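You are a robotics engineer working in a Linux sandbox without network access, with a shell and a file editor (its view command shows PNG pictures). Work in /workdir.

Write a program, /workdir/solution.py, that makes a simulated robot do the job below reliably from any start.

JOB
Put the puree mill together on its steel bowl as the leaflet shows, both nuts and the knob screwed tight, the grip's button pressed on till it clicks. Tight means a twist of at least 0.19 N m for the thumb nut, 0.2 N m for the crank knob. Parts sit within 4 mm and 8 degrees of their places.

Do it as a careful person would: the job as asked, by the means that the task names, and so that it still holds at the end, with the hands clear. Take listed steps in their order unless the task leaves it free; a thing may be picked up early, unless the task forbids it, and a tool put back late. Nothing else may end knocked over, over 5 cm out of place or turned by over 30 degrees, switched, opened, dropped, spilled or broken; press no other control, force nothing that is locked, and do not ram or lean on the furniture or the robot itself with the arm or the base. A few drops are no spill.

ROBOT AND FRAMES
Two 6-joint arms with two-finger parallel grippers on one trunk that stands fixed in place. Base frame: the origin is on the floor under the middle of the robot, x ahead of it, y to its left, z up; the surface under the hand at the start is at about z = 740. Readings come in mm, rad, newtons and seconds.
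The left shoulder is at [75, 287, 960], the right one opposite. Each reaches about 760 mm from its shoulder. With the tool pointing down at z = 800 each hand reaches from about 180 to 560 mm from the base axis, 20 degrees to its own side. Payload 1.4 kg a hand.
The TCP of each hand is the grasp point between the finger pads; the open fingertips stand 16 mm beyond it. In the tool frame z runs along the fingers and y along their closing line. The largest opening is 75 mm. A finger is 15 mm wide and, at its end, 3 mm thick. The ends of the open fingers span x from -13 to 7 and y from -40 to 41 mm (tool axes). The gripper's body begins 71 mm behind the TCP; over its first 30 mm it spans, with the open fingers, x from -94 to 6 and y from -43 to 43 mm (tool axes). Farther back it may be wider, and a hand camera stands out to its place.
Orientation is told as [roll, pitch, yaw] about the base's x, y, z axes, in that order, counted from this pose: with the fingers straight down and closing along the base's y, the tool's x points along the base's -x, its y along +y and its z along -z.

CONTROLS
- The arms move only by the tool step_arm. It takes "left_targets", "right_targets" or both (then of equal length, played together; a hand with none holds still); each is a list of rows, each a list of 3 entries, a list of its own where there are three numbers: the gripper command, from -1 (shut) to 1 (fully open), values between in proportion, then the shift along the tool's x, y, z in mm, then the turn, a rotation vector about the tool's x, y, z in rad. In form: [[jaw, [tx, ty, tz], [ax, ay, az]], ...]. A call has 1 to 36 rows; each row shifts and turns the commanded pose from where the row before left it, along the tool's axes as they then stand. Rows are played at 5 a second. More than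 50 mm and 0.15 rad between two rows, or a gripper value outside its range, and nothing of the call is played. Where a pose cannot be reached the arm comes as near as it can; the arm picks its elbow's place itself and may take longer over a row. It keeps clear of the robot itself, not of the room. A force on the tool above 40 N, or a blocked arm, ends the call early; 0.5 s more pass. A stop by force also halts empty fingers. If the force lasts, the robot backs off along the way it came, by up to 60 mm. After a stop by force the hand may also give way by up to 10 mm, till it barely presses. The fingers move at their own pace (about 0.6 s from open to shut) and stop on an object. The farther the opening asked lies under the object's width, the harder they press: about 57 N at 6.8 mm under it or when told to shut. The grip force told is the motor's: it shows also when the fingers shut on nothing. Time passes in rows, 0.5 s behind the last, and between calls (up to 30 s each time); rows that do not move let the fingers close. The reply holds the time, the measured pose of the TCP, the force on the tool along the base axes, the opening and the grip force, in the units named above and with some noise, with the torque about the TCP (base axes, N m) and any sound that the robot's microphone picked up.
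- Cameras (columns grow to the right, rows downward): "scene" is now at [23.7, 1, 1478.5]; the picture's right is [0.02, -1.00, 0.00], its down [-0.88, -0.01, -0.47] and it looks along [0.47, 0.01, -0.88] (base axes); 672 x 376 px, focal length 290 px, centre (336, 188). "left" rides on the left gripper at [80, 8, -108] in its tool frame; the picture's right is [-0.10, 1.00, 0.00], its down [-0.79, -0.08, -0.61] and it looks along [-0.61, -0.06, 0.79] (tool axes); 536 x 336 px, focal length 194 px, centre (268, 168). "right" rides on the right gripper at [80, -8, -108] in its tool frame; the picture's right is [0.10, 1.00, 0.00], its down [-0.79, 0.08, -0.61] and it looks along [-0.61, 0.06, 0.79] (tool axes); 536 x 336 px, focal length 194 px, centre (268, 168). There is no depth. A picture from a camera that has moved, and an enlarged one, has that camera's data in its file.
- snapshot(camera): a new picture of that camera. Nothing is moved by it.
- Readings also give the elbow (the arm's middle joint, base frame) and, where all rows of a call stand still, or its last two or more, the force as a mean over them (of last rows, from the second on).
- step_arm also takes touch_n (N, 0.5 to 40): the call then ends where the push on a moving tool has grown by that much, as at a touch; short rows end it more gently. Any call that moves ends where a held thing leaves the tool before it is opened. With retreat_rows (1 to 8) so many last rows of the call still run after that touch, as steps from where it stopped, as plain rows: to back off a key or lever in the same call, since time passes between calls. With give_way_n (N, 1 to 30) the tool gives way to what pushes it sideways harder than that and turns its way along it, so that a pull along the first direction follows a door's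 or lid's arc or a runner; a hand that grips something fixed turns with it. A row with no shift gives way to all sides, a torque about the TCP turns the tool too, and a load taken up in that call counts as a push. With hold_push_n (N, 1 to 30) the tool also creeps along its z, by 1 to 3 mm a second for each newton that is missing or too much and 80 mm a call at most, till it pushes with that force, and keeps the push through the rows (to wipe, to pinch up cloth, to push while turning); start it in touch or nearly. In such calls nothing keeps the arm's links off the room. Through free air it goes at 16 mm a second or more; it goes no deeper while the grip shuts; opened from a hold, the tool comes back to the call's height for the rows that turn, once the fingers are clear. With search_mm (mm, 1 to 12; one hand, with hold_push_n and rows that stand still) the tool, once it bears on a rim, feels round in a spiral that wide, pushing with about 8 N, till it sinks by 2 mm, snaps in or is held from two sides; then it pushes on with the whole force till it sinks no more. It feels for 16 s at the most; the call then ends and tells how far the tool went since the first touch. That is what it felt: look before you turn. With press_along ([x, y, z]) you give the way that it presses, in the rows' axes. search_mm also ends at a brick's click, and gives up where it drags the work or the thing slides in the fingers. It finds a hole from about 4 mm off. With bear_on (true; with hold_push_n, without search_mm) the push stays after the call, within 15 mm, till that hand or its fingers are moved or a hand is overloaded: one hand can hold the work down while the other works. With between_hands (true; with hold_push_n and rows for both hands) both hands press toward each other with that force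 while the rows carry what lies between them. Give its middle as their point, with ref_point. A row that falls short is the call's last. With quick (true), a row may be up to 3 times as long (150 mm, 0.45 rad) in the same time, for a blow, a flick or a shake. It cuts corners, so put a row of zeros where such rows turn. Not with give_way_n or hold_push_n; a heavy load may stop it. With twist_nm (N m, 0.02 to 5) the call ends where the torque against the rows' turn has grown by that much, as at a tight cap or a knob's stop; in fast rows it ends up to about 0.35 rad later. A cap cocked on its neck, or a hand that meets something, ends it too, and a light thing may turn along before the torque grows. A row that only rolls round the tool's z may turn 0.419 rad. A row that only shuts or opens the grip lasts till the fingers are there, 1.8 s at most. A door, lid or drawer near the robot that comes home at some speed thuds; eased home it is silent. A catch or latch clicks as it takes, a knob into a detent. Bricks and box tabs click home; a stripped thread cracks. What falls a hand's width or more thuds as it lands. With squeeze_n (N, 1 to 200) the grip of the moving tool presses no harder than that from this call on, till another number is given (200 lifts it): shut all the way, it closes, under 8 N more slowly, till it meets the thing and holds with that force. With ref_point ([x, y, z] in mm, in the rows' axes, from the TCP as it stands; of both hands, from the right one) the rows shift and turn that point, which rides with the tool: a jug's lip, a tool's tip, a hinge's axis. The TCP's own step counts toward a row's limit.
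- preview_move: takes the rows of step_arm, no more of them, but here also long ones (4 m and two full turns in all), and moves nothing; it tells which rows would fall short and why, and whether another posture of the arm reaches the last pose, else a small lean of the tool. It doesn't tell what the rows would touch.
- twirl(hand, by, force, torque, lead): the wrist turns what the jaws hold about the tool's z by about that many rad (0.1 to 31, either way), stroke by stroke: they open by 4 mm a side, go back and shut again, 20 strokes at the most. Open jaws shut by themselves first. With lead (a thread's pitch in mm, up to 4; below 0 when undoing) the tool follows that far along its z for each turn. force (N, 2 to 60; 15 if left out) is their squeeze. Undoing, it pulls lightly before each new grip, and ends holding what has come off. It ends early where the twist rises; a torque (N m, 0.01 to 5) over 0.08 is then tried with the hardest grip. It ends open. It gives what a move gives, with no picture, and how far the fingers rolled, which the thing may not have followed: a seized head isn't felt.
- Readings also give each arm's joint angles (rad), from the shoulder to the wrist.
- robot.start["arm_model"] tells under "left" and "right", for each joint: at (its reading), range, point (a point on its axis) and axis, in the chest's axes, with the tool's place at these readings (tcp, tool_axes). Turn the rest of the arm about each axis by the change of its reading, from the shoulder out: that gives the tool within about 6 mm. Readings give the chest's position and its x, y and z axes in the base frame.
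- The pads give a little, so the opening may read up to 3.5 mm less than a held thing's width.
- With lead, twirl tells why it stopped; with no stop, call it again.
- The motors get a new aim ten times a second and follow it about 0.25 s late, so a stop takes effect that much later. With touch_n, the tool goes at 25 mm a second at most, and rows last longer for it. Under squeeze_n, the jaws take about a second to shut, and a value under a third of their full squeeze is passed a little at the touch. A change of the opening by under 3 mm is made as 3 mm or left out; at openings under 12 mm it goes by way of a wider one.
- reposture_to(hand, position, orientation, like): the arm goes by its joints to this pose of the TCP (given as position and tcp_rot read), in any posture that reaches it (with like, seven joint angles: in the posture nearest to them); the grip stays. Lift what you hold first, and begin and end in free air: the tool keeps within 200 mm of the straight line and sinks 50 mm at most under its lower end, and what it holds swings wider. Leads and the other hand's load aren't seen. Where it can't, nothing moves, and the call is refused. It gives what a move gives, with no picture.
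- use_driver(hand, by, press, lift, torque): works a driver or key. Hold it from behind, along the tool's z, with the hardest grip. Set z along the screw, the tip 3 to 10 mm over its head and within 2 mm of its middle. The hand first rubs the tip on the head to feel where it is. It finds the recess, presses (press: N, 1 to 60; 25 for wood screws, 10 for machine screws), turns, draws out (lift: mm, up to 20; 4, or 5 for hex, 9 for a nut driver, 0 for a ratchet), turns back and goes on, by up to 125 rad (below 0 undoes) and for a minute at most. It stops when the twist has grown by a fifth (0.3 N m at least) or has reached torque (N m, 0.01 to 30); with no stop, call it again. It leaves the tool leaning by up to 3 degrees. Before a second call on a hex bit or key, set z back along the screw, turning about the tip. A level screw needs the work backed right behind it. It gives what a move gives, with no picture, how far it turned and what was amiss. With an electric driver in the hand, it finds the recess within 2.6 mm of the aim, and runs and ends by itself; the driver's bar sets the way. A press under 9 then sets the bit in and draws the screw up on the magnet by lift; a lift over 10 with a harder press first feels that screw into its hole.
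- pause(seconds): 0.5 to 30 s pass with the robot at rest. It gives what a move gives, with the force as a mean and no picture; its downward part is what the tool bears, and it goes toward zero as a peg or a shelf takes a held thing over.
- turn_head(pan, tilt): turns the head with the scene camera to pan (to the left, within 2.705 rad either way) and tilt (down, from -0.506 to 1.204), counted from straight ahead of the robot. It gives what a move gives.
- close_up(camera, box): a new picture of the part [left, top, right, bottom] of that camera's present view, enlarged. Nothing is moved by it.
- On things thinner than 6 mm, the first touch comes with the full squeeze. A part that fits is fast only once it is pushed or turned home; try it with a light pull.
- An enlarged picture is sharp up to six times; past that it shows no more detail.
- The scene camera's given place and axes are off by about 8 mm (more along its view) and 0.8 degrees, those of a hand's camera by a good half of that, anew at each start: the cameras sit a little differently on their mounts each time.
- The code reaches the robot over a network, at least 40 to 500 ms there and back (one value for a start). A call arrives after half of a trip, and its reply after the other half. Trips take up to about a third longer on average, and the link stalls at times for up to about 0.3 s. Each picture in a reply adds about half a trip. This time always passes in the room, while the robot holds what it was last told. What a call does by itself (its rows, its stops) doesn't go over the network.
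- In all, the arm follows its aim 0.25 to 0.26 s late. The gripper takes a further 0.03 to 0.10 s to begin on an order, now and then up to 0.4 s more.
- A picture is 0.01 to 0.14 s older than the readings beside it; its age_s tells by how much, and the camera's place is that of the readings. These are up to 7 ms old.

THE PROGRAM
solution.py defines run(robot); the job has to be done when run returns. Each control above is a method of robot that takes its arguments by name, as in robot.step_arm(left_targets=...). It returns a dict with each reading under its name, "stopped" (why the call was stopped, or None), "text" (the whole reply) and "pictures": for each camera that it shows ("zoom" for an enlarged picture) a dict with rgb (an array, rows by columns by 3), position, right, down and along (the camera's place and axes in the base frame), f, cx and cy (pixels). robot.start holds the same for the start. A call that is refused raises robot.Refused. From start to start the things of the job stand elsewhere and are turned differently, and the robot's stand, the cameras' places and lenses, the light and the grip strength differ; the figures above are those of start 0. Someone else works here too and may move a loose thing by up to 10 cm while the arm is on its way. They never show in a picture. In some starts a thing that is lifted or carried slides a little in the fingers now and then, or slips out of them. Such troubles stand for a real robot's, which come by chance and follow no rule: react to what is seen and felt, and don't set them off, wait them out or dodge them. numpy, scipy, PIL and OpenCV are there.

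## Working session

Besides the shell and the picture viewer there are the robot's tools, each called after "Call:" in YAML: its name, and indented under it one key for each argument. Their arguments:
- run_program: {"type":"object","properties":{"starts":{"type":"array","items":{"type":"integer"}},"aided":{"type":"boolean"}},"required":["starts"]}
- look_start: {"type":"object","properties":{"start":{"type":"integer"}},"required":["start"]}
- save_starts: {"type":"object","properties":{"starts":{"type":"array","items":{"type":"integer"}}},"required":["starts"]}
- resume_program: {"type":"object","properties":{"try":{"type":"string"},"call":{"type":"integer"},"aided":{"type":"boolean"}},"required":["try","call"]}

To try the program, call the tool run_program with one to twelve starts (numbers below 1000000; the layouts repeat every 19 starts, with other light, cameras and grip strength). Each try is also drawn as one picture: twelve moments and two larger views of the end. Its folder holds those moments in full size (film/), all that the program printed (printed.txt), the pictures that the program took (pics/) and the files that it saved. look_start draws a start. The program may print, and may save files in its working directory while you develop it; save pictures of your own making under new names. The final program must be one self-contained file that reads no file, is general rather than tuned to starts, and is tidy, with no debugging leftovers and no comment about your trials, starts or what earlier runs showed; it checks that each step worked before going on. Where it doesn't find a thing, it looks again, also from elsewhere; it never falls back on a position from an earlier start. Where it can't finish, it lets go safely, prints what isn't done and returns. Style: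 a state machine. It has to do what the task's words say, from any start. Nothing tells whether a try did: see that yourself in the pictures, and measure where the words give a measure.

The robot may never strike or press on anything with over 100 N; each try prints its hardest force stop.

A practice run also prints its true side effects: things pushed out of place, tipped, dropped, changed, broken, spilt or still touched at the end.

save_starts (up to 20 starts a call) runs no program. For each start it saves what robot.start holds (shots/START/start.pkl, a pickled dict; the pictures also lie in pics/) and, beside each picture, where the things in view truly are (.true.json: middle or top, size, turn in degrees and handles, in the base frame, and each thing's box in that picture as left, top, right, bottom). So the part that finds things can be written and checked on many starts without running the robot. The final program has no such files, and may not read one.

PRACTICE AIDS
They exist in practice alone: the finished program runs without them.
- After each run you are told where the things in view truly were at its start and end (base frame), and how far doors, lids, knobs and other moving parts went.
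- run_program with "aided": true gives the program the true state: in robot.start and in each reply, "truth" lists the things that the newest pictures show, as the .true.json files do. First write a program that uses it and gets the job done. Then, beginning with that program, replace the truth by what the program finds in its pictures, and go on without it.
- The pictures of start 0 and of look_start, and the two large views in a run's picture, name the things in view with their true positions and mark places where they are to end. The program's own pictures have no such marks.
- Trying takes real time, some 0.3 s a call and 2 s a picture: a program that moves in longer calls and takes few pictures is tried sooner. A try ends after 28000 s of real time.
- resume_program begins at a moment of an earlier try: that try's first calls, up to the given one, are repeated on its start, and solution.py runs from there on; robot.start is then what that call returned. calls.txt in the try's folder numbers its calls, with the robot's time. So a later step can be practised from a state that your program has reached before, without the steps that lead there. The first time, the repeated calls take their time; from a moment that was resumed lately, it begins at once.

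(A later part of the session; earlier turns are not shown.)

```bash
cd /workdir; cat src/90_machine.py
```

```text
# ---------------------------------------------------------------- the state machine

State = enum.Enum("State", "CALIBRATE SEARCH REVISIT CHOOSE RELOCATE BRACE FETCH ALIGN INSERT HAND_OVER SCREW PRESS "
                           "RELEASE CHECK LAND RECOVER FINISH END")


class Assembly:
    """Each state is the method of its name, which returns the next state."""

    MOST_SETBACKS = 30
    MOST_RELOCATIONS = 30
    MOST_INSERTS = 4
    MOST_LANDINGS = 3

    def __init__(self, robot):
        self.robot = robot
        self.bench = Bench(robot)
        self.plan = self.move = self.lowered = None
        self.spin = 0.0
        self.setbacks = self.relocations = self.inserts = self.landings = 0
        self.fastened = set()
        self.mounting = self.impasse = self.landed = False

    @property
    def seat(self):
        """Where the part at hand is to go, turned as it suits the hand."""
        return self.plan.seat(self.move.part) @ spun(self.spin)

    def run(self, state=State.CALIBRATE):
        while state is not State.END:
            try:
                state = getattr(self, state.name.lower())()
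            except (Setback, self.robot.Refused) as setback:
                print(f"Setback: {setback}.")
                self.setbacks, self.impasse = self.setbacks + 1, isinstance(setback, Impasse)
                if self.setbacks > self.MOST_SETBACKS:
                    state = State.FINISH
                elif state is not State.CALIBRATE:
                    state = State.RECOVER

    def calibrate(self):
        self.bench.adjust_map(self.bench.map_table())
        self.bench.survey()
        return State.SEARCH

    def search(self):
        """Looks with the free hands' cameras for parts that the scene camera doesn't show."""
        bench = self.bench
        for arm, azimuth in itertools.product(bench.arms, (15 * DEG, -20 * DEG, -50 * DEG)):
            if bench.missing and arm.idle:
                bench.look_round(arm, azimuth)
        if bench.next_part not in bench.missing:
            return State.CHOOSE
        if bench.braced and self.lowered is bench.next_part:
            return State.REVISIT
        raise Impasse(f"the {bench.next_part.name} is nowhere to be seen")

    def revisit(self):
        """Takes the hand back over the mill, where a part that was lost on its way down may sit after all."""
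        _, arm, part, grasp, _ = self.move
        self.lowered = None
        self.bench.travel(arm, arm.within_reach(shifted(self.seat @ grasp, (part.hover + 10) * UP)))
        return State.CHECK

    def choose(self):
        bench = self.bench
        if bench.next_part is None:
            return State.LAND if bench.braced else State.BRACE
        if bench.next_part in bench.missing:
            raise Setback(f"the {bench.next_part.name} has not been found yet")
        self.plan = self.plan or Plan(bench)
        (self.move, self.mounting), self.lowered = self.plan.next_transfer(), None
        if not self.mounting:
            return State.BRACE if bench.braced else State.RELOCATE
        self.spin, self.inserts = yaw_of(self.move.goal) - yaw_of(self.plan.seat(self.move.part)), 0
        return State.BRACE if self.move.part.braced else State.FETCH

    def relocate(self):
        _, arm, part, grasp, goal = self.move
        self.relocations += 1
        if self.relocations > self.MOST_RELOCATIONS:
            return State.FINISH
        self.reach()
        close_on(arm, part, grasp)
        lift(arm, part.hover if part.perched else LIFT)
        set_down(self.bench, arm, goal)
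        self.plan.shunned.pop()
        return State.CHOOSE

    def brace(self):
        """The hand that is not to work steadies the mill.  If that was the other's job, it takes over before that lets go."""
        bench, (_, arm, part, _, _) = self.bench, self.move
        holder, (pose, width) = bench.other(arm), self.plan.brace(part, arm)
        if holder.brace != width or not holder.grips(width):
            leave_brace(bench, holder)
            take_brace(bench, holder, *self.plan.brace(part, arm))
        leave_brace(bench, arm)
        if bench.next_part is None:
            return State.LAND
        return State.FETCH if self.mounting else State.RELOCATE

    def fetch(self):
        _, arm, part, grasp, _ = self.move
        self.reach()
        close_on(arm, part, grasp)
        offset = (part.pose - self.seat)[:3, 3]
        if part.catch and norm(offset[:2]) < 4 and abs(offset[2]) < part.catch + 2:
            return State.SCREW if part.threaded else State.PRESS
        lift(arm, max(part.hover - offset[2], 10) if part.perched else LIFT)
        if part.host is not None:
            return State.ALIGN
        set_down(self.bench, arm, self.seat)
        return State.CHECK

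    def post_watch(self, watcher, *visits):
        """Brings an idle hand to where it sees the work from the side; returns whether there is such a place.

        It keeps clear of the other hand, also where that visits the given poses.
        """
        arm = self.bench.other(watcher)
        for pose in self.plan.watch_poses(watcher, [arm.within_reach(pose) for pose in (arm.pose, *visits)]):
            if norm(change_between(watcher.pose, pose) * (1, 1, 1, 200, 200, 200)) < 20:
                return True
            if way := self.bench.route(watcher, pose):
                watcher.move(*way, pace=45)
                watcher.set_jaws(FULL_OPENING)
                return True
        return False

    def attend(self, *visits):
        """Has the other hand watch the work, unless it steadies the mill; returns whether it does either."""
        _, arm, part, grasp, goal = self.move
        way_down = [shifted(goal @ grasp, rise * UP) for rise in (0, part.hover, part.hover + 35)]
        return self.bench.braced or self.post_watch(self.bench.other(arm), *visits, *way_down)

    def reach(self):
        _, arm, part, grasp, _ = self.move
        self.plan.shunned.append((arm, part, part.pose @ grasp))
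        across = part.pose[1, 3] * SIDES[arm.side] < -90 and not self.bench.braced
        if across or not self.attend(*(shifted(part.pose @ grasp, rise * UP) for rise in (0, 80, 160))):
            self.bench.park(self.bench.other(arm))
        reach_for(self.bench, arm, part, grasp)

    def eyes(self):
        """The hands whose cameras measure the work.  One that steadies the mill is so near that it only helps with the spring."""
        _, arm, part, _, _ = self.move
        if not self.attend():
            raise Setback("the idle hand has no place to watch from")
        both = not part.braced or part.name == "spring" and arm.look(self.bench.table).matched
        return [arm, self.bench.other(arm)] if both else [arm]

    def measure_host(self, views):
        """Measures what the part goes on.  The hopper is followed anyway, and keeps the shaft near its middle."""
        part = self.move.part
        if part.host == "hopper" or part.threaded or part.name == "button" and self.bench.measure_pin(views):
            return
        if part.host == "bowl":
            spreads = [(reach, reach, 0, 0, 0, 0) for reach in (2, 7)]
        else:
            swings = (0.02, 0.2, 1.6) if "crank" in (part.name, part.host) else (0.02, 0.2)
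            views, spreads = views[:1], [(0.5 if part.host == "crank" else 1.5, 1.5, 0, 0, 0, swing) for swing in swings]
        if not self.bench.measure(self.bench.things[part.host], views, *spreads) and part.name not in ("paddle", "spring", "collar"):
            raise Setback(f"the {part.host} is not seen where it was")

    def align(self):
        """Holds the part over its place, with the wrist wound up if it is to be screwed on, and measures both."""
        bench, (_, arm, part, _, _) = self.bench, self.move
        hover = shifted(over(self.seat, part.hover), self.plan.lead_in(part, arm))
        if self.inserts or part.perched and norm((arm.pose @ arm.hold - self.seat)[:2, 3]) < 10:
            arm.shake_to(hover @ inverse(arm.hold), pace=8)
        else:
            bench.travel(arm, hover @ inverse(arm.hold), shake=True)
        if part.threaded:
            roll = self.plan.stroke(part)[1]
            wind(arm, hover, roll)
            self.spin += roll - arm.kinematics.roll(hover @ inverse(arm.hold))
        confirm_hold(arm)
        if part.braced:
            trim_brace(bench, arm)
        points = np.vstack([part.points(arm.pose @ arm.hold), part.points(over(self.seat, part.entry - 15))])
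        views = bench.close_ups(self.eyes(), points)
        if not bench.measure_hold(arm, views) or tilt_of(arm.pose @ arm.hold) > 15 * DEG:
            raise Setback(f"the {part.name} does not lie well in the fingers")
        self.measure_host(views)
        return State.INSERT

    def insert(self):
        bench, (_, arm, part, _, _), seat = self.bench, self.move, self.seat
        hover = over(seat, part.hover) @ inverse(arm.hold)
        if (lead_in := self.plan.lead_in(part, arm)).any():
            bench.settle(arm, shifted(hover, 0.4 * lead_in), 1.5)
            arm.move(hover, pace=6)
        bench.settle(arm, over(seat, part.entry + 4.5) @ inverse(arm.hold), 1.0)
        self.lowered = part
        home = {"hopper": lower_short, "disc": lower_short, "button": dab_on}.get(part.name, work_down)(bench, arm, seat)
        confirm_hold(arm)
        if not home:
            self.inserts += 1
            arm.move(hover, pace=6)
            if self.inserts == self.MOST_INSERTS:
                arm.move(shifted(hover, lead_in), pace=8)
                raise Setback(f"the {part.name} does not go on")
            return State.ALIGN
        if part.catch:
            return State.SCREW if part.threaded else State.PRESS
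        if part.name == "hopper":
            return State.HAND_OVER
        if part.name == "crank" and abs(swing := self.plan.crank_swing(seat)) > 6 * DEG:
            arm.move(*(seat @ spun(yaw) @ inverse(arm.hold) for yaw in np.linspace(0, swing, 16)))
            bench.place(paddle := bench.things["paddle"], paddle.pose @ spun(swing))
        return State.RELEASE

    def hand_over(self):
        """The other hand takes the hopper by a lug before its rim is let go, so that it doesn't drop onto the bowl."""
        bench, (_, arm, hopper, _, _) = self.bench, self.move
        hopper.pose, hopper.mounted = arm.pose @ arm.hold @ spun(-self.spin), True
        arm.held, arm.brace = None, hopper.width
        take_brace(bench, bench.other(arm), *self.plan.brace(hopper, arm))
        leave_brace(bench, arm)
        trim_brace(bench, arm)
        print("The hopper is in place.")
        return State.CHOOSE

    def screw(self):
        _, arm, part, _, _ = self.move
        try:
            print(f"The {part.name} is tightened with {screw_down(self.bench, self.plan, arm):.2f} N m.")
            self.fastened.add(part)
        finally:
            arm.held = part
            let_go(arm, part.clear_rise)
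        return State.CHECK

    def press(self):
        _, arm, part, _, _ = self.move
        if press_on(arm, self.seat):
            print(f"The {part.name} clicked.")
            self.fastened.add(part)
        return State.RELEASE

    def release(self):
        _, arm, part, _, _ = self.move
        let_go(arm, part.clear_rise)
        return State.CHECK

    def check(self):
        """Looks whether the part that was let go sits in its place."""
        bench, (_, arm, part, _, _) = self.bench, self.move
        part.pose = self.plan.seat(part)
        if part.braced:
            trim_brace(bench, arm)
        seat, free = self.plan.seat(part), np.array([1, 1, 1, 1, 1, 1] if part.host else [1, 1, 0, 0, 0, 0])
        spreads = free * [(2.5, 2.5, 2.5, 0.015, 0.015, 0.04), (6, 6, 6, 0.05, 0.05, 0.08)]
        if not any(bench.measure(part, bench.close_ups(eyes, part.points()), *spreads) for eyes in (self.eyes(), [bench.other(arm)])):
            part.pose = None
            raise Setback(f"the {part.name} is not on the mill")
        offset, tilt = change_between(seat, part.pose), tilt_of(inverse(seat) @ part.pose)
        trace("check", part.name, offset[:3], round(tilt / DEG, 1), round(offset[5] / DEG, 1))
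        leeway = {"bowl": 2.5, "spring": 1.8}.get(part.name, 1.0)
        if max(norm(offset[:2]) / 6, abs(offset[2]) / 3, tilt / (6 * DEG)) > leeway:
            self.fastened.discard(part)
            raise Setback(f"the {part.name} is not home")
        if part.name == "crank" and abs(self.plan.crank_swing(part.pose)) > 10 * DEG:
            raise Setback("the crank has swung away from the bar")
        if part.catch and part not in self.fastened:
            raise Setback(f"the {part.name} is not fast")
        part.pose = nudged(seat, offset * ((0.6, 0.6, 0.3, 0, 0, 1) if part.braced else (1, 1, 0.3, 0, 0, 1)))
        part.mounted = True
        print(f"The {part.name} is in place.")
        return State.CHOOSE

    def land(self):
        """Lets the finished mill down and looks whether it sits flat in its bowl."""
        bench, (bowl, hopper) = self.bench, self.bench.parts[:2]
        self.landings += 1
        if self.landings > self.MOST_LANDINGS:
            return State.FINISH
        for arm in bench.arms:
            leave_brace(bench, arm)
        for arm in (self.move.arm, bench.other(self.move.arm)):
            self.post_watch(arm)
        views = bench.close_ups(bench.arms, np.vstack([bowl.points(), hopper.points()]))
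        if not (bench.measure(hopper, views, (2.5, 2.5, 2, 0.015, 0.015, 0.02), (9, 9, 5, 0.05, 0.05, 0.1))
                and bench.measure(bowl, views, (2, 2, 0, 0, 0, 0))):
            raise Setback("the mill is not seen where it was")
        if tilt_of(hopper.pose) > 3 * DEG or abs((hopper.pose - resting(hopper))[2, 3]) > 3:
            raise Setback("the hopper does not sit flat in the bowl")
        self.landed = True
        return State.FINISH

    def free_hands(self, keep_brace):
        """Puts down what is still held and brings the arms out of the way, but for one that is to go on steadying the mill."""
        bench = self.bench
        for arm in bench.arms:
            if arm.held and arm.reading("gripper_width") < 2:
                arm.held.pose, arm.held, arm.load = None, None, 0.0
            if arm.held and self.is_on_its_seat(arm):
                let_go(arm, arm.held.clear_rise)
            if arm.brace and not arm.grips(arm.brace):
                leave_brace(bench, arm)
        for arm in () if keep_brace else bench.arms:
            leave_brace(bench, arm)
        for arm in bench.arms:
            if arm.held:
                self.put_aside(arm)
        for arm in sorted(bench.arms, key=lambda one: -abs(one.pose[1, 3])):
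            if arm.idle:
                bench.park(arm)

    def is_on_its_seat(self, arm):
        offset = (arm.pose @ arm.hold)[:3, 3] - self.plan.seat(arm.held)[:3, 3]
        return arm.held.host and norm(offset[:2]) < 4 and offset[2] < arm.held.entry - 4

    def put_aside(self, arm):
        """Sets the held part down on a free spot, or else where it was taken from."""
        part = arm.held
        goals = (min((upright(*spot, yaw=yaw) for yaw in ALL_ROUND),
                     key=lambda pose: abs(arm.kinematics.roll(pose @ inverse(arm.hold)))) for spot in self.plan.aside(arm, part))
        free = (goal for goal in goals if self.plan.hand_cost(arm, part, goal, inverse(arm.hold)) < np.inf)
        set_down(self.bench, arm, next(free, part.pose), leeway=18)

    def recover(self):
        self.free_hands(keep_brace=not self.impasse)
        self.bench.picture_scene()
        if self.bench.braced:
            self.bench.look_past_holder()
            return State.SEARCH
        self.bench.survey()
        bowl = self.bench.things["bowl"]
        if self.plan and bowl.pose is not None and norm((bowl.pose - self.plan.station)[:2, 3]) < 12:
            bowl.mounted = True
        return State.SEARCH

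    def finish(self):
        for _ in range(3):
            try:
                self.free_hands(keep_brace=False)
                break
            except (Setback, self.robot.Refused) as setback:
                print(f"The hands are not clear yet: {setback}.")
        missing = [part.name for part in self.bench.parts if not part.mounted] or ["seating the finished mill in its bowl"]
        print("The mill is assembled." if self.landed else f"Not done: {', '.join(missing)}.")
        return State.END


def run(robot):
    Assembly(robot).run()
```

```bash
cd /workdir; cat src/80_skills.py
```

```text
# ---------------------------------------------------------------- handwork

PITCH = 1.0
TIGHT, TIGHT_ENOUGH = 0.31, 0.25
RAISED = 5.0


def reach_for(bench, arm, part, grasp):
    """Brings the open fingers round the part, after a look at where it is now.

    Where the hand's camera can't make it out, the place counts once a new search has confirmed it.
    """
    arm.set_jaws(part.span)
    bench.make_way(arm, part.pose @ grasp)
    bench.travel(arm, part.approach(part.pose @ grasp), shake=True)
    if part.perched and bench.braced:
        trim_brace(bench, arm)
    seen = bench.measure(part, bench.close_ups([arm], part.points()), (3, 3, 0, 0, 0, 0.04), (7, 7, 0, 0, 0, 0.2))
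    if not seen and (part.missed_at is None or norm(part.pose[:3, 3] - part.missed_at) > 4):
        part.pose, part.missed_at = None, part.pose[:3, 3]
        raise Setback(f"the {part.name} is not seen where it was")
    if norm(part.approach(part.pose @ grasp)[:2, 3] - arm.pose[:2, 3]) > 4:
        arm.shake_to(part.approach(part.pose @ grasp))
    bench.settle(arm, part.pose @ grasp, 1.8)


def close_on(arm, part, grasp):
    arm.set_jaws(0)
    if not arm.grips(part.width):
        arm.set_jaws(part.span)
        arm.move(part.approach(part.pose @ grasp), pace=12)
        raise Setback(f"the fingers missed the {part.name}")
    arm.held, arm.hold = part, inverse(grasp)


def lift(arm, rise):
    pose, arm.load = arm.pose, arm.held.weight
    arm.move(pose, shifted(pose, rise * UP), pace=8)


def confirm_hold(arm):
    if not arm.grips(arm.held.width):
        raise Setback(f"the {arm.held.name} slipped")


def let_go(arm, rise):
    """Opens the fingers and lifts them off the part."""
    part, pose, arm.load = arm.held, arm.pose, 0.0
    part.pose, arm.held = pose @ arm.hold, None
    arm.move(pose, pace=4)
    arm.set_jaws(part.span)
    arm.move(arm.within_reach(shifted(pose, rise * UP)), pace=12)


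def set_down(bench, arm, goal, leeway=7):
    part, tool = arm.held, goal @ inverse(arm.hold)
    bench.make_way(arm, tool)
    bench.travel(arm, shifted(tool, 20 * UP), shake=True)
    confirm_hold(arm)
    bench.locate_hand(arm)
    arm.move(shifted(tool, -4 * UP), pace=4)
    if arm.pose[2, 3] > tool[2, 3] + leeway:
        bench.bad_spots.append(goal[:2, 3])
        arm.move(shifted(tool, LIFT * UP), pace=8)
        raise Setback(f"the {part.name} does not come down to the table")
    let_go(arm, part.height - part.tip_z + 14)
    part.pose = goal


def wind(arm, pose, roll, sink=0.0, step=0.3, **options):
    """Turns the hand about the upright axis of the pose, to that roll, while it sinks a little."""
    start = pose @ inverse(arm.hold)
    offset = arm.kinematics.roll(start)
    first, last = arm.kinematics.roll(arm.pose) - offset, roll - offset
    shares = np.linspace(0, 1, int(abs(last - first) / step) + 2)[1:]
    return arm.move(*(shifted(pose, -share * sink * UP) @ spun(first + share * (last - first)) @ inverse(arm.hold)
                      for share in shares), spin=0.44, quick=True, **options)


def work_down(bench, arm, seat):
    """Lowers the held part with a light circling; returns whether it got home, or as far as its catch."""
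    part = arm.held
    swing = {"crank": 1.2 * DEG, "bar": 0.3 * DEG}.get(part.name, 0.0)

    def circle(top, bottom, rows, sway):
        command = arm.command_for(over(seat, bottom) @ inverse(arm.hold)) @ arm.hold
        arm.play([shifted(command, rise * seat[:3, 2] + sway * heading(1.5 * row)) @ spun(sway * swing * np.sin(0.6 * row))
                  @ inverse(arm.hold) for row, rise in enumerate(np.linspace(top - bottom, 0, rows))]
                 + [command @ inverse(arm.hold)])

    aim = now = arm.height_over(seat)
    sways = [4.0, 3.2, 2.4]
    while True:
        top, aim = aim, max(now - (12 if now > part.entry - 14 or swing else 30), part.catch - 3)
        circle(top, aim, 12, 2.4)
        now = arm.height_over(seat)
        trace("down", round(aim, 1), round(now, 1))
        while now > max(aim + 3.5, part.catch + 1.5):
            bench.locate_hand(arm)
            now = arm.height_over(seat)
            trace("stuck", round(now, 1))
            if now < part.catch + 2.2 or not sways:
                return now < part.catch + 2.2
            aim = now - 6
            arm.move(over(seat, now + 5) @ inverse(arm.hold), pace=4)
            circle(now + 2, aim, 30, sways.pop())
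            now = arm.height_over(seat)
        if aim <= part.catch - 3:
            return True


def lower_short(bench, arm, seat):
    """Stops a little short of the seat, so that the part slides home by itself and isn't wedged in the cone."""
    entry = arm.held.entry
    for height in (entry / 4, entry / 4 - 4):
        command = arm.command_for(over(seat, height) @ inverse(arm.hold))
        way = (arm.command - command)[:3, 3]
        arm.play([shifted(command, share * (way + 2.5 * tremble(row))) for row, share in enumerate(np.linspace(1, 0, 18))])
        trace("short", arm.height_over(seat))
        if arm.height_over(seat) < 0.7 * entry:
            return True
    return False


def dab_on(bench, arm, seat):
    """Finds the pin by dabs round about it, since the crank would follow any rubbing; returns whether it did."""
    for dab in range(14):
        command = arm.command_for(shifted(seat, 0.7 * np.sqrt(dab) * heading(2.4 * dab)) @ inverse(arm.hold))
        arm.play([shifted(command, np.interp(row, (0, 5, 16), (15, 12, 0)) * UP
                          + np.interp(row, (0, 6, 15, 16), (3, 1, 1, 0)) * tremble(row)) for row in range(17)], pace=8)
        bench.locate_hand(arm)
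        trace("dab", (arm.pose @ arm.hold - seat)[:3, 3])
        if arm.height_over(seat) < 5:
            return True
    return False


def resting(hopper):
    """The hopper's pose when it lies flat on the bowl."""
    return upright(*hopper.pose[:2, 3], TABLE_Z + hopper.place[2], yaw_of(hopper.pose))


def raised(hopper, holder):
    """The hopper's pose when the holder's side of it is off the bowl."""
    inward = unit((hopper.pose - holder.pose)[:3, 3] * (1, 1, 0))
    return nudged(resting(hopper), RAISED * np.r_[0.55 * UP, np.cross(UP, inward) / 146])


def carrying(tool, part, goal):
    """The change of the tool's pose that brings a part which it grips to the goal."""
    return change_between(tool, goal @ inverse(part.pose) @ tool)


def take_brace(bench, arm, pose, width):
    """Takes hold of the mill and raises that side of it off the bowl, on whose rim it would chatter during the work.

    The fingers shut while the hand is already rising, and a push inward makes up for the arm's drawing back.
    """
    hopper, inward = bench.things["hopper"], unit(pose[:3, 2] * (1, 1, 0))
    rise = (21 + carrying(pose, hopper, resting(hopper))[2]) * UP + (3 + 5 * np.cos(arm.kinematics.roll(pose))) * inward
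    arm.opening = width + 20
    bench.make_way(arm, pose)
    bench.travel(arm, gate_of(arm, pose))
    arm.shake_to(gate_of(arm, pose, [40]))
    bench.locate_hand(arm)
    arm.brace = width
    for _ in range(3):
        bench.settle(arm, shifted(pose, -5 * UP), 1.5)
        arm.opening = width + 12
        arm.play([shifted(arm.command, rise)], pace=norm(rise) / 2.9, shut_from=1)
        if arm.grips(width):
            bench.place(hopper, raised(hopper, arm))
            return
        arm.set_jaws(width + 20)
    raise Impasse(f"the {arm.side} hand has no hold on the mill")


def gate_of(arm, brace, ways=(70, 55, 40)):
    """The pose from which the hand goes in to steady the mill; it is turned a little where the wrist demands that."""
    gates = (nudged(backed(brace, way), np.r_[0, 0, 0, swing * UP]) for swing in (0, 0.1, -0.1, 0.2, -0.2) for way in ways)
    return next((gate for gate in gates if arm.slack(gate) > 0.08), backed(brace, 25))


def trim_brace(bench, arm):
    """Follows the mill with the working hand's camera and keeps its held side a little raised; returns the views.

    The lugs are mostly hidden, so their direction is taken from the fingers that hold the mill.
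    """
    holder, hopper = bench.other(arm), bench.things["hopper"]
    rim = np.array([(66, 0, 0), (-66, 0, 0), (0, 66, 0), (0, -66, 0)]) * SIDES[holder.side]
    for tries_left in (3, 2, 1, 0):
        bench.place(hopper, hopper.pose @ spun(wrapped(bearing(holder.pose[:3, 1]) - bearing(hopper.pose[:3, 1]), np.pi)))
        views = bench.close_ups([arm], hopper.points())
        if not bench.measure(hopper, views, (2.5, 2.5, 2, 0.015, 0.015, 0.003), (6, 6, 4, 0.03, 0.03, 0.003)):
            raise Impasse("the hopper is not seen where it was")
        held_side, *other_sides = apply(hopper.pose, rim)[:, 2] - resting(hopper)[2, 3]
        trace("raised", round(held_side, 1), np.array(other_sides))
        if abs(held_side - RAISED) < 2.5 and max(other_sides) < RAISED + 1 or not tries_left:
            break
        command = nudged(holder.command, carrying(holder.pose, hopper, raised(hopper, holder)))
        holder.play([shifted(command, (2 - row / 4) * tremble(row)) for row in range(9)])
        bench.place(hopper, raised(hopper, holder))
    if not holder.grips(holder.brace) or not RAISED - 4.5 < held_side < RAISED + 7:
        raise Impasse("the mill does not follow the hand that holds it")
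    return views


def leave_brace(bench, arm):
    """Lets go of the mill; the last hand to do so first lowers it onto the bowl."""
    if arm.brace:
        hopper, width, arm.brace, arm.load = bench.things["hopper"], arm.brace, None, 0.0
        if not bench.braced:
            if arm.grips(width):
                arm.play([shifted(nudged(arm.command, carrying(arm.pose, hopper, resting(hopper))), -10 * UP)], pace=6)
            bench.place(hopper, resting(hopper))
        arm.set_jaws(width + 20)
        arm.move(arm.within_reach(gate_of(arm, arm.pose)), pace=12)


def tighten(arm, pose, last_roll, idle):
    """Turns on in small steps with the hardest grip; returns the greatest lasting twist beyond that of idle turning."""
    arm.set_jaws(0)
    roll, twists, lasting = arm.kinematics.roll(arm.pose), [0.2, 0.2], 0.0
    while lasting < TIGHT and roll > last_roll:
        roll -= 0.1 if len(twists) > 2 and twists[-1] > 0.1 else 0.25
        wind(arm, pose, max(roll, last_roll))
        twists.append(arm.reading("wrist_torque")[2] - idle)
        lasting = max(lasting, np.mean(twists[-3:]))
        trace("tighten", round(roll, 2), arm.reading("wrist_torque")[2], round(idle, 2), change_between(arm.command, arm.read))
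    return lasting


def screw_down(bench, plan, arm):
    """Runs the held part down its thread stroke by stroke and tightens it; returns the twist reached."""
    part = arm.held
    low, high = plan.stroke(part)
    if high - low < 0.3:
        raise Impasse(f"there is no room to turn the {part.name}")
    part.pose, arm.held, arm.load = frame(plan.seat(part)[:3, :3], (arm.pose @ arm.hold)[:3, 3]), None, 0.0
    idle, twists, seated = [], [0.0], False
    for stroke in range(int(2 * np.pi * (part.catch + 3) / PITCH / (high - low))):
        travel = PITCH * (high - low) / (2 * np.pi)
        if seated:
            twists.append(tighten(arm, part.pose, low, np.median(idle or [0.1])))
        else:
            arm.set_jaws(part.width - 5)
            seated = wind(arm, part.pose, low, travel, twist_nm=0.2)
            idle += [] if seated else [arm.reading("wrist_torque")[2]]
        trace("stroke", stroke, seated, round(arm.kinematics.roll(arm.pose), 2), arm.reading("wrist_torque")[2], arm.reading("gripper_width"), arm.reading("gripper_force"), arm.reply["stopped"])
        arm.set_jaws(part.span)
        part.pose = shifted(part.pose, -min(travel, max(part.pose[2, 3] - plan.seat(part)[2, 3], 0)) * UP)
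        arm.hold = inverse(pinch(KNURL_Z * UP, 0, 0))
        if stroke == 0:
            bench.locate_hand(arm)
        wind(arm, part.pose, high, step=0.4)
        if twists[-1] >= TIGHT or min(twists[-2:]) >= TIGHT_ENOUGH:
            return twists[-1]
        if seated or stroke % 3 == 0:
            if not bench.measure(part, trim_brace(bench, arm), (1.5, 1.5, 0.7, 0, 0, 0), (4, 4, 2, 0, 0, 0)):
                raise Setback(f"the {part.name} is not on its thread")
            trace("nut", change_between(plan.seat(part), part.pose)[:3], (arm.pose @ arm.hold - part.pose)[:3, 3])
            if norm((arm.pose @ arm.hold - part.pose)[:3, 3]) > 2.5:
                arm.shake_to(part.pose @ spun(high - arm.kinematics.roll(part.pose @ inverse(arm.hold))) @ inverse(arm.hold))
    raise Setback(f"the {part.name} does not come tight")


def press_on(arm, seat):
    """Pushes the held part straight down, harder and harder, till it clicks."""
    tool, clicked = shifted(arm.pose, -arm.height_over(seat) * UP), False
    for push in range(6, 37, 5):
        arm.load = -push
        arm.move(tool, pace=5)
        trace("press", push, arm.reading("ft_force"), change_between(tool, arm.pose), arm.reply.get("heard"))
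        if clicked := any(sound in str(arm.reply.get("heard")) for sound in ("snap", "click")):
            break
    arm.load = 0.0
    arm.move(tool, pace=10)
    return clicked
```

```bash
cd /workdir; cat src/70_plan.py; cat dev/harness.py
```

```text
# ---------------------------------------------------------------- planning

LIFT = 25.0
Transfer = collections.namedtuple("Transfer", "cost arm part grasp goal")


class Plan:
    """Where the mill is built, so that both arms reach it upright, and how each part gets there."""

    LEANS = np.array([0, 12, 24, -12, -24, 36, 46]) * DEG
    KEEP_OUT = (116, 86)
    AWKWARD = 7.0

    def __init__(self, bench):
        self.bench = bench
        self.known = {}
        self.shunned = []
        self.detoured = set()
        self.station = None
        free = self.free_radii([thing for thing in bench.standing() if thing not in bench.parts])
        spots = [(x, y) for x in range(300, 421, 10) for y in range(-130, 131, 10) if free(x, y) > 76]
        for spot in sorted(spots, key=self.station_cost):
            self.station = upright(*spot)
            if all(self.can_fasten(part, arm) for part in bench.parts if part.braced for arm in self.fitters(part)):
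                return
        raise Setback("there is no place to build the mill")

    def free_radii(self, things):
        """A function that tells how far a spot is from these things and from the table's edges."""
        free = self.bench.top.copy()
        for thing in things:
            cells = (thing.points()[:, :2] - TableMap.CORNER) / Overview.CELL
            cv2.fillConvexPoly(free, cv2.convexHull(cells[:, ::-1].astype(np.int32)), 0)
        radii = Overview.CELL * cv2.distanceTransform(free, cv2.DIST_L2, 5)
        return lambda x, y: radii[tuple(((x, y) - TableMap.CORNER) // Overview.CELL)]

    def distances(self, spot):
        return [norm(arm.kinematics.base[:2] - spot) for arm in self.bench.arms]

    @staticmethod
    def bar_yaw(spot):
        """The bar's direction at a station: sideways, but turned a little toward the farther arm."""
        return np.pi / 2 + (-DEG if spot[1] > 0 else DEG) * np.interp(abs(spot[1]), (20, 110), (16, -1))

    def blocks(self, part, spot):
        offsets = apply(inverse(upright(*spot, yaw=self.bar_yaw(spot))), part.points())[:, :2] / self.KEEP_OUT
        return part.name != "bowl" and not part.perched and norm(offsets).min() < 1

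    def station_cost(self, spot):
        near, far = sorted(self.distances(spot))
        known = [part for part in self.bench.parts if part.pose is not None]
        clearing = sum(0.7 + part.radius / 40 for part in known if self.blocks(part, spot))
        hand_overs = sum(all(norm((part.pose[:3, 3] - arm.kinematics.base)[:2]) > 560 for arm in self.fitters(part, spot))
                         for part in known)
        return clearing + 1.5 * hand_overs + norm(np.maximum([near - 385, far - 410, 330 - spot[0]], 0) / (20, 35, 20)) ** 2

    # ------------------------------------------------------------ places on the mill

    def fitters(self, part, spot=None):
        """The arms that may put the part on."""
        left, right = self.bench.arms
        near, far = (left, right) if (spot or self.station[:2, 3])[1] > 0 else (right, left)
        chosen = {"left nut": left, "right nut": right, "crank": far, "knob": near, "grip": far, "button": far}
        return [chosen[part.name]] if part.name in chosen else [left, right]

    def expected(self, part):
        return part.pose if part.mounted else self.seat(part)

    def seat(self, part):
        """Where the part belongs."""
        if part.host is None:
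            return self.station
        seat = self.expected(self.bench.things[part.host]) @ frame(position=part.place)
        if part.name == "hopper":
            return seat @ spun(self.bar_yaw(self.station[:2, 3]) - yaw_of(seat))
        if part.name in ("paddle", "crank"):
            swing = self.crank_swing(seat)
            return seat @ spun(swing + (np.pi / 2 if part.name == "paddle" else -wrapped(swing, np.pi / 2)))
        return seat

    def crank_swing(self, pose):
        """The turn after which a crank at this pose would lie along the bar and point to the farther arm."""
        return wrapped(yaw_of(self.expected(self.bench.things["hopper"])) + np.pi * (self.station[1, 3] > 0) - yaw_of(pose))

    def bodies_before(self, part):
        """The mill and the other things, as they will stand when it is the part's turn."""
        earlier = self.bench.parts[:self.bench.parts.index(part)]
        return [(one.shape, self.expected(one)) for one in earlier], self.bench.bodies(part, *earlier)

    def brace(self, part, arm):
        """The pose and width of the grip by which the other hand steadies the mill while the arm puts the part on.

        It takes the lug on its side; for the knob it takes the bar, with the crank caught between the fingers.
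        """
        hopper = self.expected(self.bench.things["hopper"]) @ spun(np.pi * (arm.side == "right"))
        if part.name == "knob" and arm in self.fitters(part):
            return hopper @ pinch((-36, 0, 70.5), 0, 72 * DEG), 26
        return hopper @ pinch((-85, 0, 54), 0, 54 * DEG), 30

    def bracing_balls(self, part, arm, drawn_back=0):
        pose, width = self.brace(part, arm)
        return self.bench.other(arm).balls(backed(pose, drawn_back), width)

    def lead_in(self, part, arm):
        """From where the part comes to hover over its place: the bar's end has to slide in between the other hand's fingers."""
        return 40 * (part.name == "bar") * SIDES[arm.side] * self.expected(self.bench.things["hopper"])[:3, 0]

    def turning(self, arm, part, seat, roll):
        """The tool's pose round a threaded part."""
        return pinch(seat[:3, 3] + KNURL_Z * UP, bearing(seat[:3, 3] - arm.kinematics.base) + roll, 0)

    def stroke(self, part):
        """The rolls between which the hand can turn a threaded part without meeting anything."""
        (arm,), seat = self.fitters(part), self.seat(part)
        holder, bodies = self.bench.other(arm).balls(*self.brace(part, arm)), sum(self.bodies_before(part), [])
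        rolls = np.linspace(-1.85, 1.85, 38)

        def free(roll):
            pose = self.turning(arm, part, seat, roll)
            balls = arm.balls(pose, part.span)
            gap = min(room(balls + (0, 0, 2.5, 0), bodies), gap_between(balls, holder))
            return gap > 3 and arm.slack(shifted(pose, part.hover * UP)) > 0.08

        if (key := (part.name, *seat.ravel())) not in self.known:
            run = max((list(run) for is_free, run in itertools.groupby(rolls, free) if is_free), key=len, default=[0])
            self.known[key] = run[0], run[-1]

    def can_fasten(self, part, arm):
        holder, (brace, width) = self.bench.other(arm), self.brace(part, arm)
        return all(holder.slack(pose) > 0.1 and room(holder.balls(pose, width), []) > 12
                   for pose in (brace, backed(brace, 40))) and (not part.threaded or np.ptp(self.stroke(part)) > 1.2)

    def watch_pose(self, arm, lean=42, distance=365, aside=0):
        point = self.expected(self.bench.parts[0])[:3, 3] + 150 * UP
        yaw = bearing(point - arm.kinematics.base) - aside * DEG * SIDES[arm.side]
        pose = tool_pose((0, 0, 0), yaw, lean * DEG)
        return shifted(pose, point + distance * unit(0.42 * UP - heading(yaw)) - apply(pose, arm.mount[:3, 3]))

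    def watch_poses(self, arm, poses):
        """From where the arm can watch the mill while the other one goes through these poses; the nearest first."""
        taken = np.vstack([self.bench.other(arm).loaded_balls(pose) for pose in poses])
        for gap, *stance in itertools.product((30, 18), (42, 28), range(335, 460, 30), (0, 12, 25, -15, 40)):
            pose = self.watch_pose(arm, *stance)
            balls = arm.balls(pose, FULL_OPENING)
            if arm.slack(pose) > 0.12 and min(room(balls, self.bench.bodies()), gap_between(balls, taken)) > gap:
                yield pose

    # ------------------------------------------------------------ grasps

    def hand_cost(self, arm, part, pose, grasp, mounting=False):
        """How awkward it is to grasp the part at this pose and to lift it; infinite if it can't be done.

        A part that is to be mounted later has to leave some room for where the mill will truly stand by then.
        """
        tool = pose @ grasp
        key = (arm.side, part.name, mounting, pose is part.pose, *np.round(tool, 2).ravel(), round(yaw_of(pose) * part.period, 1))
            rise = LIFT if on_table(pose) else part.hover
            doubt = mounting and on_table(pose) and part is not self.bench.next_part
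            way = [tool, part.approach(tool), shifted(tool, rise * UP)]
            slack = min(arm.kinematics.slack(step) for step in way)
            gap = 0.0
            if slack > -0.2:
                give = arm.kinematics.give(tool, pose[:3, 3], part.weight)
                slack = min(arm.slack(step) for step in (*way[:2], nudged(way[2], -give))) - 0.03 * doubt
            if slack > 0.07:
                mill, others = self.bodies_before(part) if mounting else ([], self.bench.bodies(part))
                hands = np.vstack([arm.balls(step, part.span) for step in way[:2]])
                balls = hands if pose is part.pose else np.vstack([hands, part.balls(shifted(pose, rise * UP))])
                swept = np.vstack([balls + (0, 0, up, 0) for up in range(0, 140, 15)])
                gap = min(room(swept, mill) - 10 * doubt, room(swept, others) - doubt, room(hands, []) - 8 - doubt,
                          room(arm.balls(tool, part.span), [(part.shape, pose)]) + 3)
            if gap > 3.5 and (self.bench.braced or mounting and (part.braced or not on_table(pose))):
                hands = np.vstack([hands, arm.balls(way[2], part.span), arm.balls(shifted(way[2], 70 * UP), part.span)[:-8]])
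                gap = min(gap, gap_between(hands, self.bracing_balls(part, arm)) - 10 - 10 * doubt)
                for one, back in itertools.product(self.bench.arms, (0, 35, 70)) if doubt else ():
                    gap = min(gap, gap_between(part.balls(pose), self.bracing_balls(part, one, back)) - 12)
            self.known[key] = 0.5 * max(9 - gap, 0) + 12 * max(0.25 - slack, 0) if gap > 3.5 else np.inf
            if gap > 3.5 and on_table(pose):
                eye = apply(way[1], arm.mount[:3, 3])
                self.known[key] += 6 * np.mean(~in_sight(part.points(pose)[::5], eye, mill + others, 1)) ** 2

    def mistrust(self, arm, part, tool):
        """The cost of grasping much as on an attempt that failed."""
        return sum(1.5 * np.exp(-4 * np.sum((tool - other)[:3, :3] ** 2)) for *who, other in self.shunned if who == [arm, part])

    def transfer(self, part, start, arms, goals, mounting=False):
        """The best way to bring the part from start to one of the goals, which come with costs; or None."""
        precise = mounting and part.host is not None
        leans = self.LEANS[:1 if part.threaded else 4] if precise else self.LEANS
        options = []
        for arm, lean in itertools.product(arms, leans):
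            roll, swap = arm.kinematics.roll, 1.5 * bool(arm.brace)
            liked = np.mean(self.stroke(part)) if precise and part.threaded else -0.6 * SIDES[arm.side] * precise
            for grasp in part.grasps(lean):
                if arm.kinematics.slack(start @ grasp) > -0.2:
                    cost = swap + 5 * abs(lean) + roll(start @ grasp) ** 2 + self.mistrust(arm, part, start @ grasp)
                    options += [Transfer(cost + extra + (1 + precise) * (roll(goal @ grasp) - liked) ** 2, arm, part, grasp, goal)
                                for extra, goal in goals]
        best = Transfer(25, *[None] * 4)
        for option in sorted(options, key=lambda one: one.cost):
            cost, arm, _, grasp, goal = option
            if cost >= best.cost:
                break
            for pose in (start, goal):
                if cost < best.cost:
                    cost += self.hand_cost(arm, part, pose, grasp, mounting)
            if cost < best.cost:
                best = option._replace(cost=cost)
        return best if best.arm else None

    def mounting(self, part, start):
        goals = [(0, self.seat(part) @ spun(yaw)) for yaw in np.arange(0, 6.2, part.period or ALL_ROUND[1])]
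        return self.transfer(part, start, self.fitters(part), goals, True)

    def free_spots(self, part, wish, keep_out):
        """Some spots, well apart, where the part can be put down; the nearest to the wish first."""
        free = self.free_radii(self.bench.standing(part))
        spots = [np.array((x, y)) for x in range(230, 600, 15) for y in range(-630, 631, 15)
                 if free(x, y) > part.radius + 24 and norm(self.station[:2, 3] - (x, y)) > keep_out]
        chosen = []
        for spot in sorted(spots, key=lambda one: norm(one - wish) - min(free(*one) - part.radius, 50)):
            if len(chosen) < 10 and all(norm(spot - other) > 45 for other in chosen + self.bench.bad_spots):
                chosen.append(spot)
                yield spot

    def aside(self, arm, part):
        return self.free_spots(part, arm.kinematics.base[:2] + (340, 0), max(self.KEEP_OUT) + part.radius + 20)

    def relocation(self, part, worst=np.inf):
        """A move to where the part can be fetched from later, if need be into the other arm's reach; or None."""
        for arm in sorted(self.bench.arms, key=lambda one: (one not in self.fitters(part),
                                                            norm(one.kinematics.base - part.pose[:3, 3]))):
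            if not self.transfer(part, part.pose, [arm], [(0, part.pose)]):
                continue
            final = arm in self.fitters(part)
            for spot in self.aside(arm, part) if final else self.free_spots(part, (300, -40 * SIDES[arm.side]), 0):
                goals = []
                for goal in (upright(*spot, yaw=yaw) for yaw in ALL_ROUND[::2]):
                    if part.period or not goals:
                        onward = self.mounting(part, goal) if final else self.transfer(part, goal, self.fitters(part), [(0, goal)])
                    goals.append((onward.cost / 2 if onward and onward.cost < worst else np.inf, goal))
                move = self.transfer(part, part.pose, [arm], goals)
                if move:
                    return move
        return None

    def preparation(self):
        """A move that clears the station, or brings a part to where it can be fetched with ease; or None.

        While both hands are free, all loose parts are seen to; later only the next one.
        """
        loose = [part for part in self.bench.parts if not part.mounted and part.pose is not None]
        loose = loose[:1] if self.bench.braced else loose
        blockers = [part for part in loose if not self.bench.mill and self.blocks(part, self.station[:2, 3])]
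        stranded = (part for part in loose if part not in blockers and not self.mounting(part, part.pose))
        for part in itertools.chain(blockers, stranded):
            if move := self.relocation(part):
                return move
        if blockers:
            raise Setback(f"the {blockers[0].name} is in the way")
        for part in loose if loose[0].host else loose[:1]:
            move = self.mounting(part, part.pose)
            if move and move.cost > self.AWKWARD and not part.perched and part not in self.detoured:
                self.detoured.add(part)
                detour = self.relocation(part, self.AWKWARD - 2)
                if detour and detour.cost < move.cost - 2:
                    return detour
        return None

    def next_transfer(self):
        """A preparation, or else the next mounting; and whether it is the latter."""
        self.known.clear()
        if move := self.preparation():
            return move, False
        part = self.bench.next_part
        if move := self.mounting(part, part.pose):
            return move, True
        raise Impasse(f"the {part.name} cannot be reached")


"""Practice harness: logs, overlays, checkpoints."""
from lib import *
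import traceback,builtins
NAMES={'mill bowl':'bowl','mill hopper':'hopper','sieve disc':'disc','mill paddle':'paddle','mill spring':'spring','thrust collar':'collar','cross bar':'bar','mill crank':'crank','wooden grip':'grip','grip button':'button','crank knob':'knob','thumb nut':'nut','bar rest':'rest'}
class Rec:
    def __init__(s,robot,base=0): s.r=robot;s.start=robot.start;s.Refused=robot.Refused;s.n=base;s.t=robot.start['time'];s.log=[];s.truth={};s.note(robot.start)
    def note(s,r):
        if r.get('truth'):
            new={}
            for t in r['truth']: new.setdefault(NAMES.get(t['name'],t['name']),[]).append(t)
            s.truth.update(new)
    def __getattr__(s,n):
        def f(**k):
            r=getattr(s.r,n)(**k);s.n+=1;s.t=r.get('time',s.t);s.note(r)
            s.log.append((s.n,n,k,{a:b for a,b in r.items() if a!='pictures'}))
            if r.get('heard'): mill.trace('HEARD',r['heard'])
            return r
        return f
View.__getstate__=lambda v:{k:x for k,x in v.__dict__.items() if k not in('smooth','edge_cache')}
View.__setstate__=lambda v,d:v.__dict__.update(d,edge_cache={})
def shapes(things): return {**{n:t.shape for n,t in things.items()},'FINGER':FINGER,'PALM':PALM,'TRUNK':TRUNK[0]}
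_big={}
def dump(obj,A,name):
    ids={id(s):n for n,s in shapes(A.bench.things).items()};ids[id(A.robot)]='robot'
    for o in (A.bench.table,A.bench.tiles):
        if o is None: continue
        if id(o) not in _big: _big[id(o)]=(o,os.path.abspath(f'ck/big{A.robot.n}_{len(_big)}.pkl'));pickle.dump(o,open(_big[id(o)][1],'wb'))
        ids[id(o)]=_big[id(o)][1]
    class Pk(pickle.Pickler):
        def persistent_id(s,o): return ids.get(id(o))
    with open(name,'wb') as f: Pk(f).dump(obj)
def undump(name,robot=None):
    d=shapes(make_things())
    for k,v in d.items(): v.name=k
    d['robot']=robot
    class Up(pickle.Unpickler):
        def persistent_load(s,i): return d[i] if i in d else d.setdefault(i,pickle.load(open(os.path.dirname(name)+'/'+os.path.basename(i),'rb')))
    o=Up(open(name,'rb')).load();b=os.path.basename(name)
    return (State[b[6:-4]],o[1]) if b[0]=='s' else o
def rundir(run): return glob.glob('/workdir/runs/%03d_*'%int(run))[0]
def tr(A,name,near):
    ts=A.robot.truth.get(name.split()[-1],[])
    if not ts: return ''
    t=min(ts,key=lambda t:norm(np.array(t['centre'])-near[:3,3]));return f"T{t['centre'][:2]} z{t['foot_top_z']} yaw{t['yaw']} tilt{t['tilt']}"
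def harness(most=0,resume=None,stop=None):
    def run(robot):
        os.makedirs('ck',exist_ok=True);rec=Rec(robot);f=open('trace.txt','w',buffering=1)
        mill.trace=lambda *a:builtins.print(f'{rec.n} {rec.t:.0f}',*a,file=f)
        def say(*a):
            mill.trace('##',*a)
            if 'in place' not in a[0]: builtins.print(f'[{rec.n} t{rec.t:.0f}]',*a)
        mill.print=say;state=State.CALIBRATE
        if resume and rec.t>1:
            rec.n=resume[1];state,A=undump(glob.glob(resume[0]+f'/ck/s{resume[1]:04d}_*.pkl')[0],rec)
        else: A=Assembly(rec)
        Assembly.MOST_SETBACKS=most+A.setbacks
        for st in State:
            if st is State.END: continue
            def wrap(st=st,g=getattr(Assembly,st.name.lower())):
                def h(a):
                    m=a.move;mill.trace('==',st.name,*((m.arm.side,m.part.name) if m and st.name not in('CHOOSE','SEARCH','RECOVER') else ()),
                        *((round(m.cost,1),m.arm.kinematics.to_polar(m.part.pose@m.grasp),m.arm.kinematics.to_polar(m.goal@m.grasp)) if st.name in('FETCH','RELOCATE') else ()))
                    if st.name not in('CALIBRATE',) and not glob.glob(f'ck/s{rec.n:04d}_*'): dump((st,a),a,f'ck/s{rec.n:04d}_{st.name}.pkl')
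                    if st is State.FINISH and a.bench.next_part or stop and stop(a,st): return State.END
                    return g(a)
                return h
            setattr(Assembly,st.name.lower(),wrap())
        _init=Fit.__init__;fits=[]
        def init(s,*a,**k): _init(s,*a,**k);fits.append(s);del fits[:-2]
        Fit.__init__=init
        _m,_h=Bench.measure,Bench.measure_hold
        def measure(b,part,views,*sp):
            before=part.pose;fits.clear();ok=_m(b,part,views,*sp)
            mill.trace('measure',part.name,ok,[(round(float(x.score),2),x.seen) for x in fits],show(change_between(before,part.pose)),part.pose[:3,3],round(yaw_of(part.pose)/DEG,1),tr(A,part.name,part.pose))
            dump(list(fits),A,f'ck/f{rec.n:04d}_{part.name.replace(" ","")}.pkl');return ok
        def measure_hold(b,arm,views):
            before=arm.pose@arm.hold;fits.clear();ok=_h(b,arm,views);now=arm.pose@arm.hold
            mill.trace('hold',arm.held.name,ok,[(round(float(x.score),2),x.seen) for x in fits],show(change_between(before,now)),now[:3,3],round(yaw_of(now)/DEG,1),tr(A,arm.held.name,now))
            dump(list(fits),A,f'ck/f{rec.n:04d}_hold.pkl');return ok
        Bench.measure,Bench.measure_hold=measure,measure_hold
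        _l=Arm.look
        def look(arm,table):
            p=arm.pose;v=_l(arm,table);mill.trace('look',arm.side,len(v.matched[0]) if v.matched else 'NOMATCH',show(change_between(p,arm.pose)));return v
        Arm.look=look
        _g=Arm.grips
        def grips(arm,w): r=_g(arm,w);mill.trace('grips',arm.side,r,w,arm.reading('gripper_width'),arm.reading('gripper_force'));return r
        Arm.grips=grips
        try: A.run(state)
        except Exception: builtins.print(traceback.format_exc()[-900:])
        builtins.print(f'end call {rec.n} t{rec.t:.0f} mounted {len(A.bench.mill)} cpu {time.process_time():.0f}')
        pickle.dump(rec.log,open('log.pkl','wb'))
    return run
def landings(n):
    def stop(A,st):
        if st is not State.FINISH or not A.landed: return False
        b=A.bench;arm=A.move.arm;holder=b.other(arm);hopper=b.things['hopper'];T=lambda k:A.robot.truth[k][0]
        builtins.print('DONE',*[f"{k}{t['centre'][:2]}{t['foot_top_z'][0]:.0f}t{t['tilt']}".replace('.0','').replace(' ','') for k,ts in A.robot.truth.items() if k in NAMES.values() and k!='rest' for t in ts])
        t0,p0=T('hopper'),resting(hopper);Bench.locate_hand=lambda *a:None;mill.trace('== EXPERIMENT')
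        mill.gate_of=lambda arm,brace,ways=0:backed(brace,70 if first else 10);first=True
        for i in range(n):
            t=T('hopper')
            if t['tilt']>2: builtins.print('tilted after',i);break
            b.place(hopper,shifted(p0,np.r_[np.subtract(t['centre'],t0['centre'])[:2],0])@spun((t['yaw']-t0['yaw'])*DEG))
            try: take_brace(b,holder,*A.plan.brace(A.move.part,arm));first=False;leave_brace(b,holder)
            except Setback as e: builtins.print('experiment ends',i,e);break
        return True
    return stop

def flaky(*groups):
    """false negative in the first CHECK of some parts"""
    done=set()
    def stop(A,st):
        g=groups[int(A.robot.start['left_position'][0]*10)%len(groups)]
        if st is State.CHECK and A.move.part.name in g and A.move.part.name not in done:
            done.add(A.move.part.name);m=Bench.measure;left=[2]
            def f(b,part,*a):
                if part is not A.move.part: return m(b,part,*a)
                left[0]-=1
                if not left[0]: Bench.measure=m
                return False
            Bench.measure=f
    return stop
```

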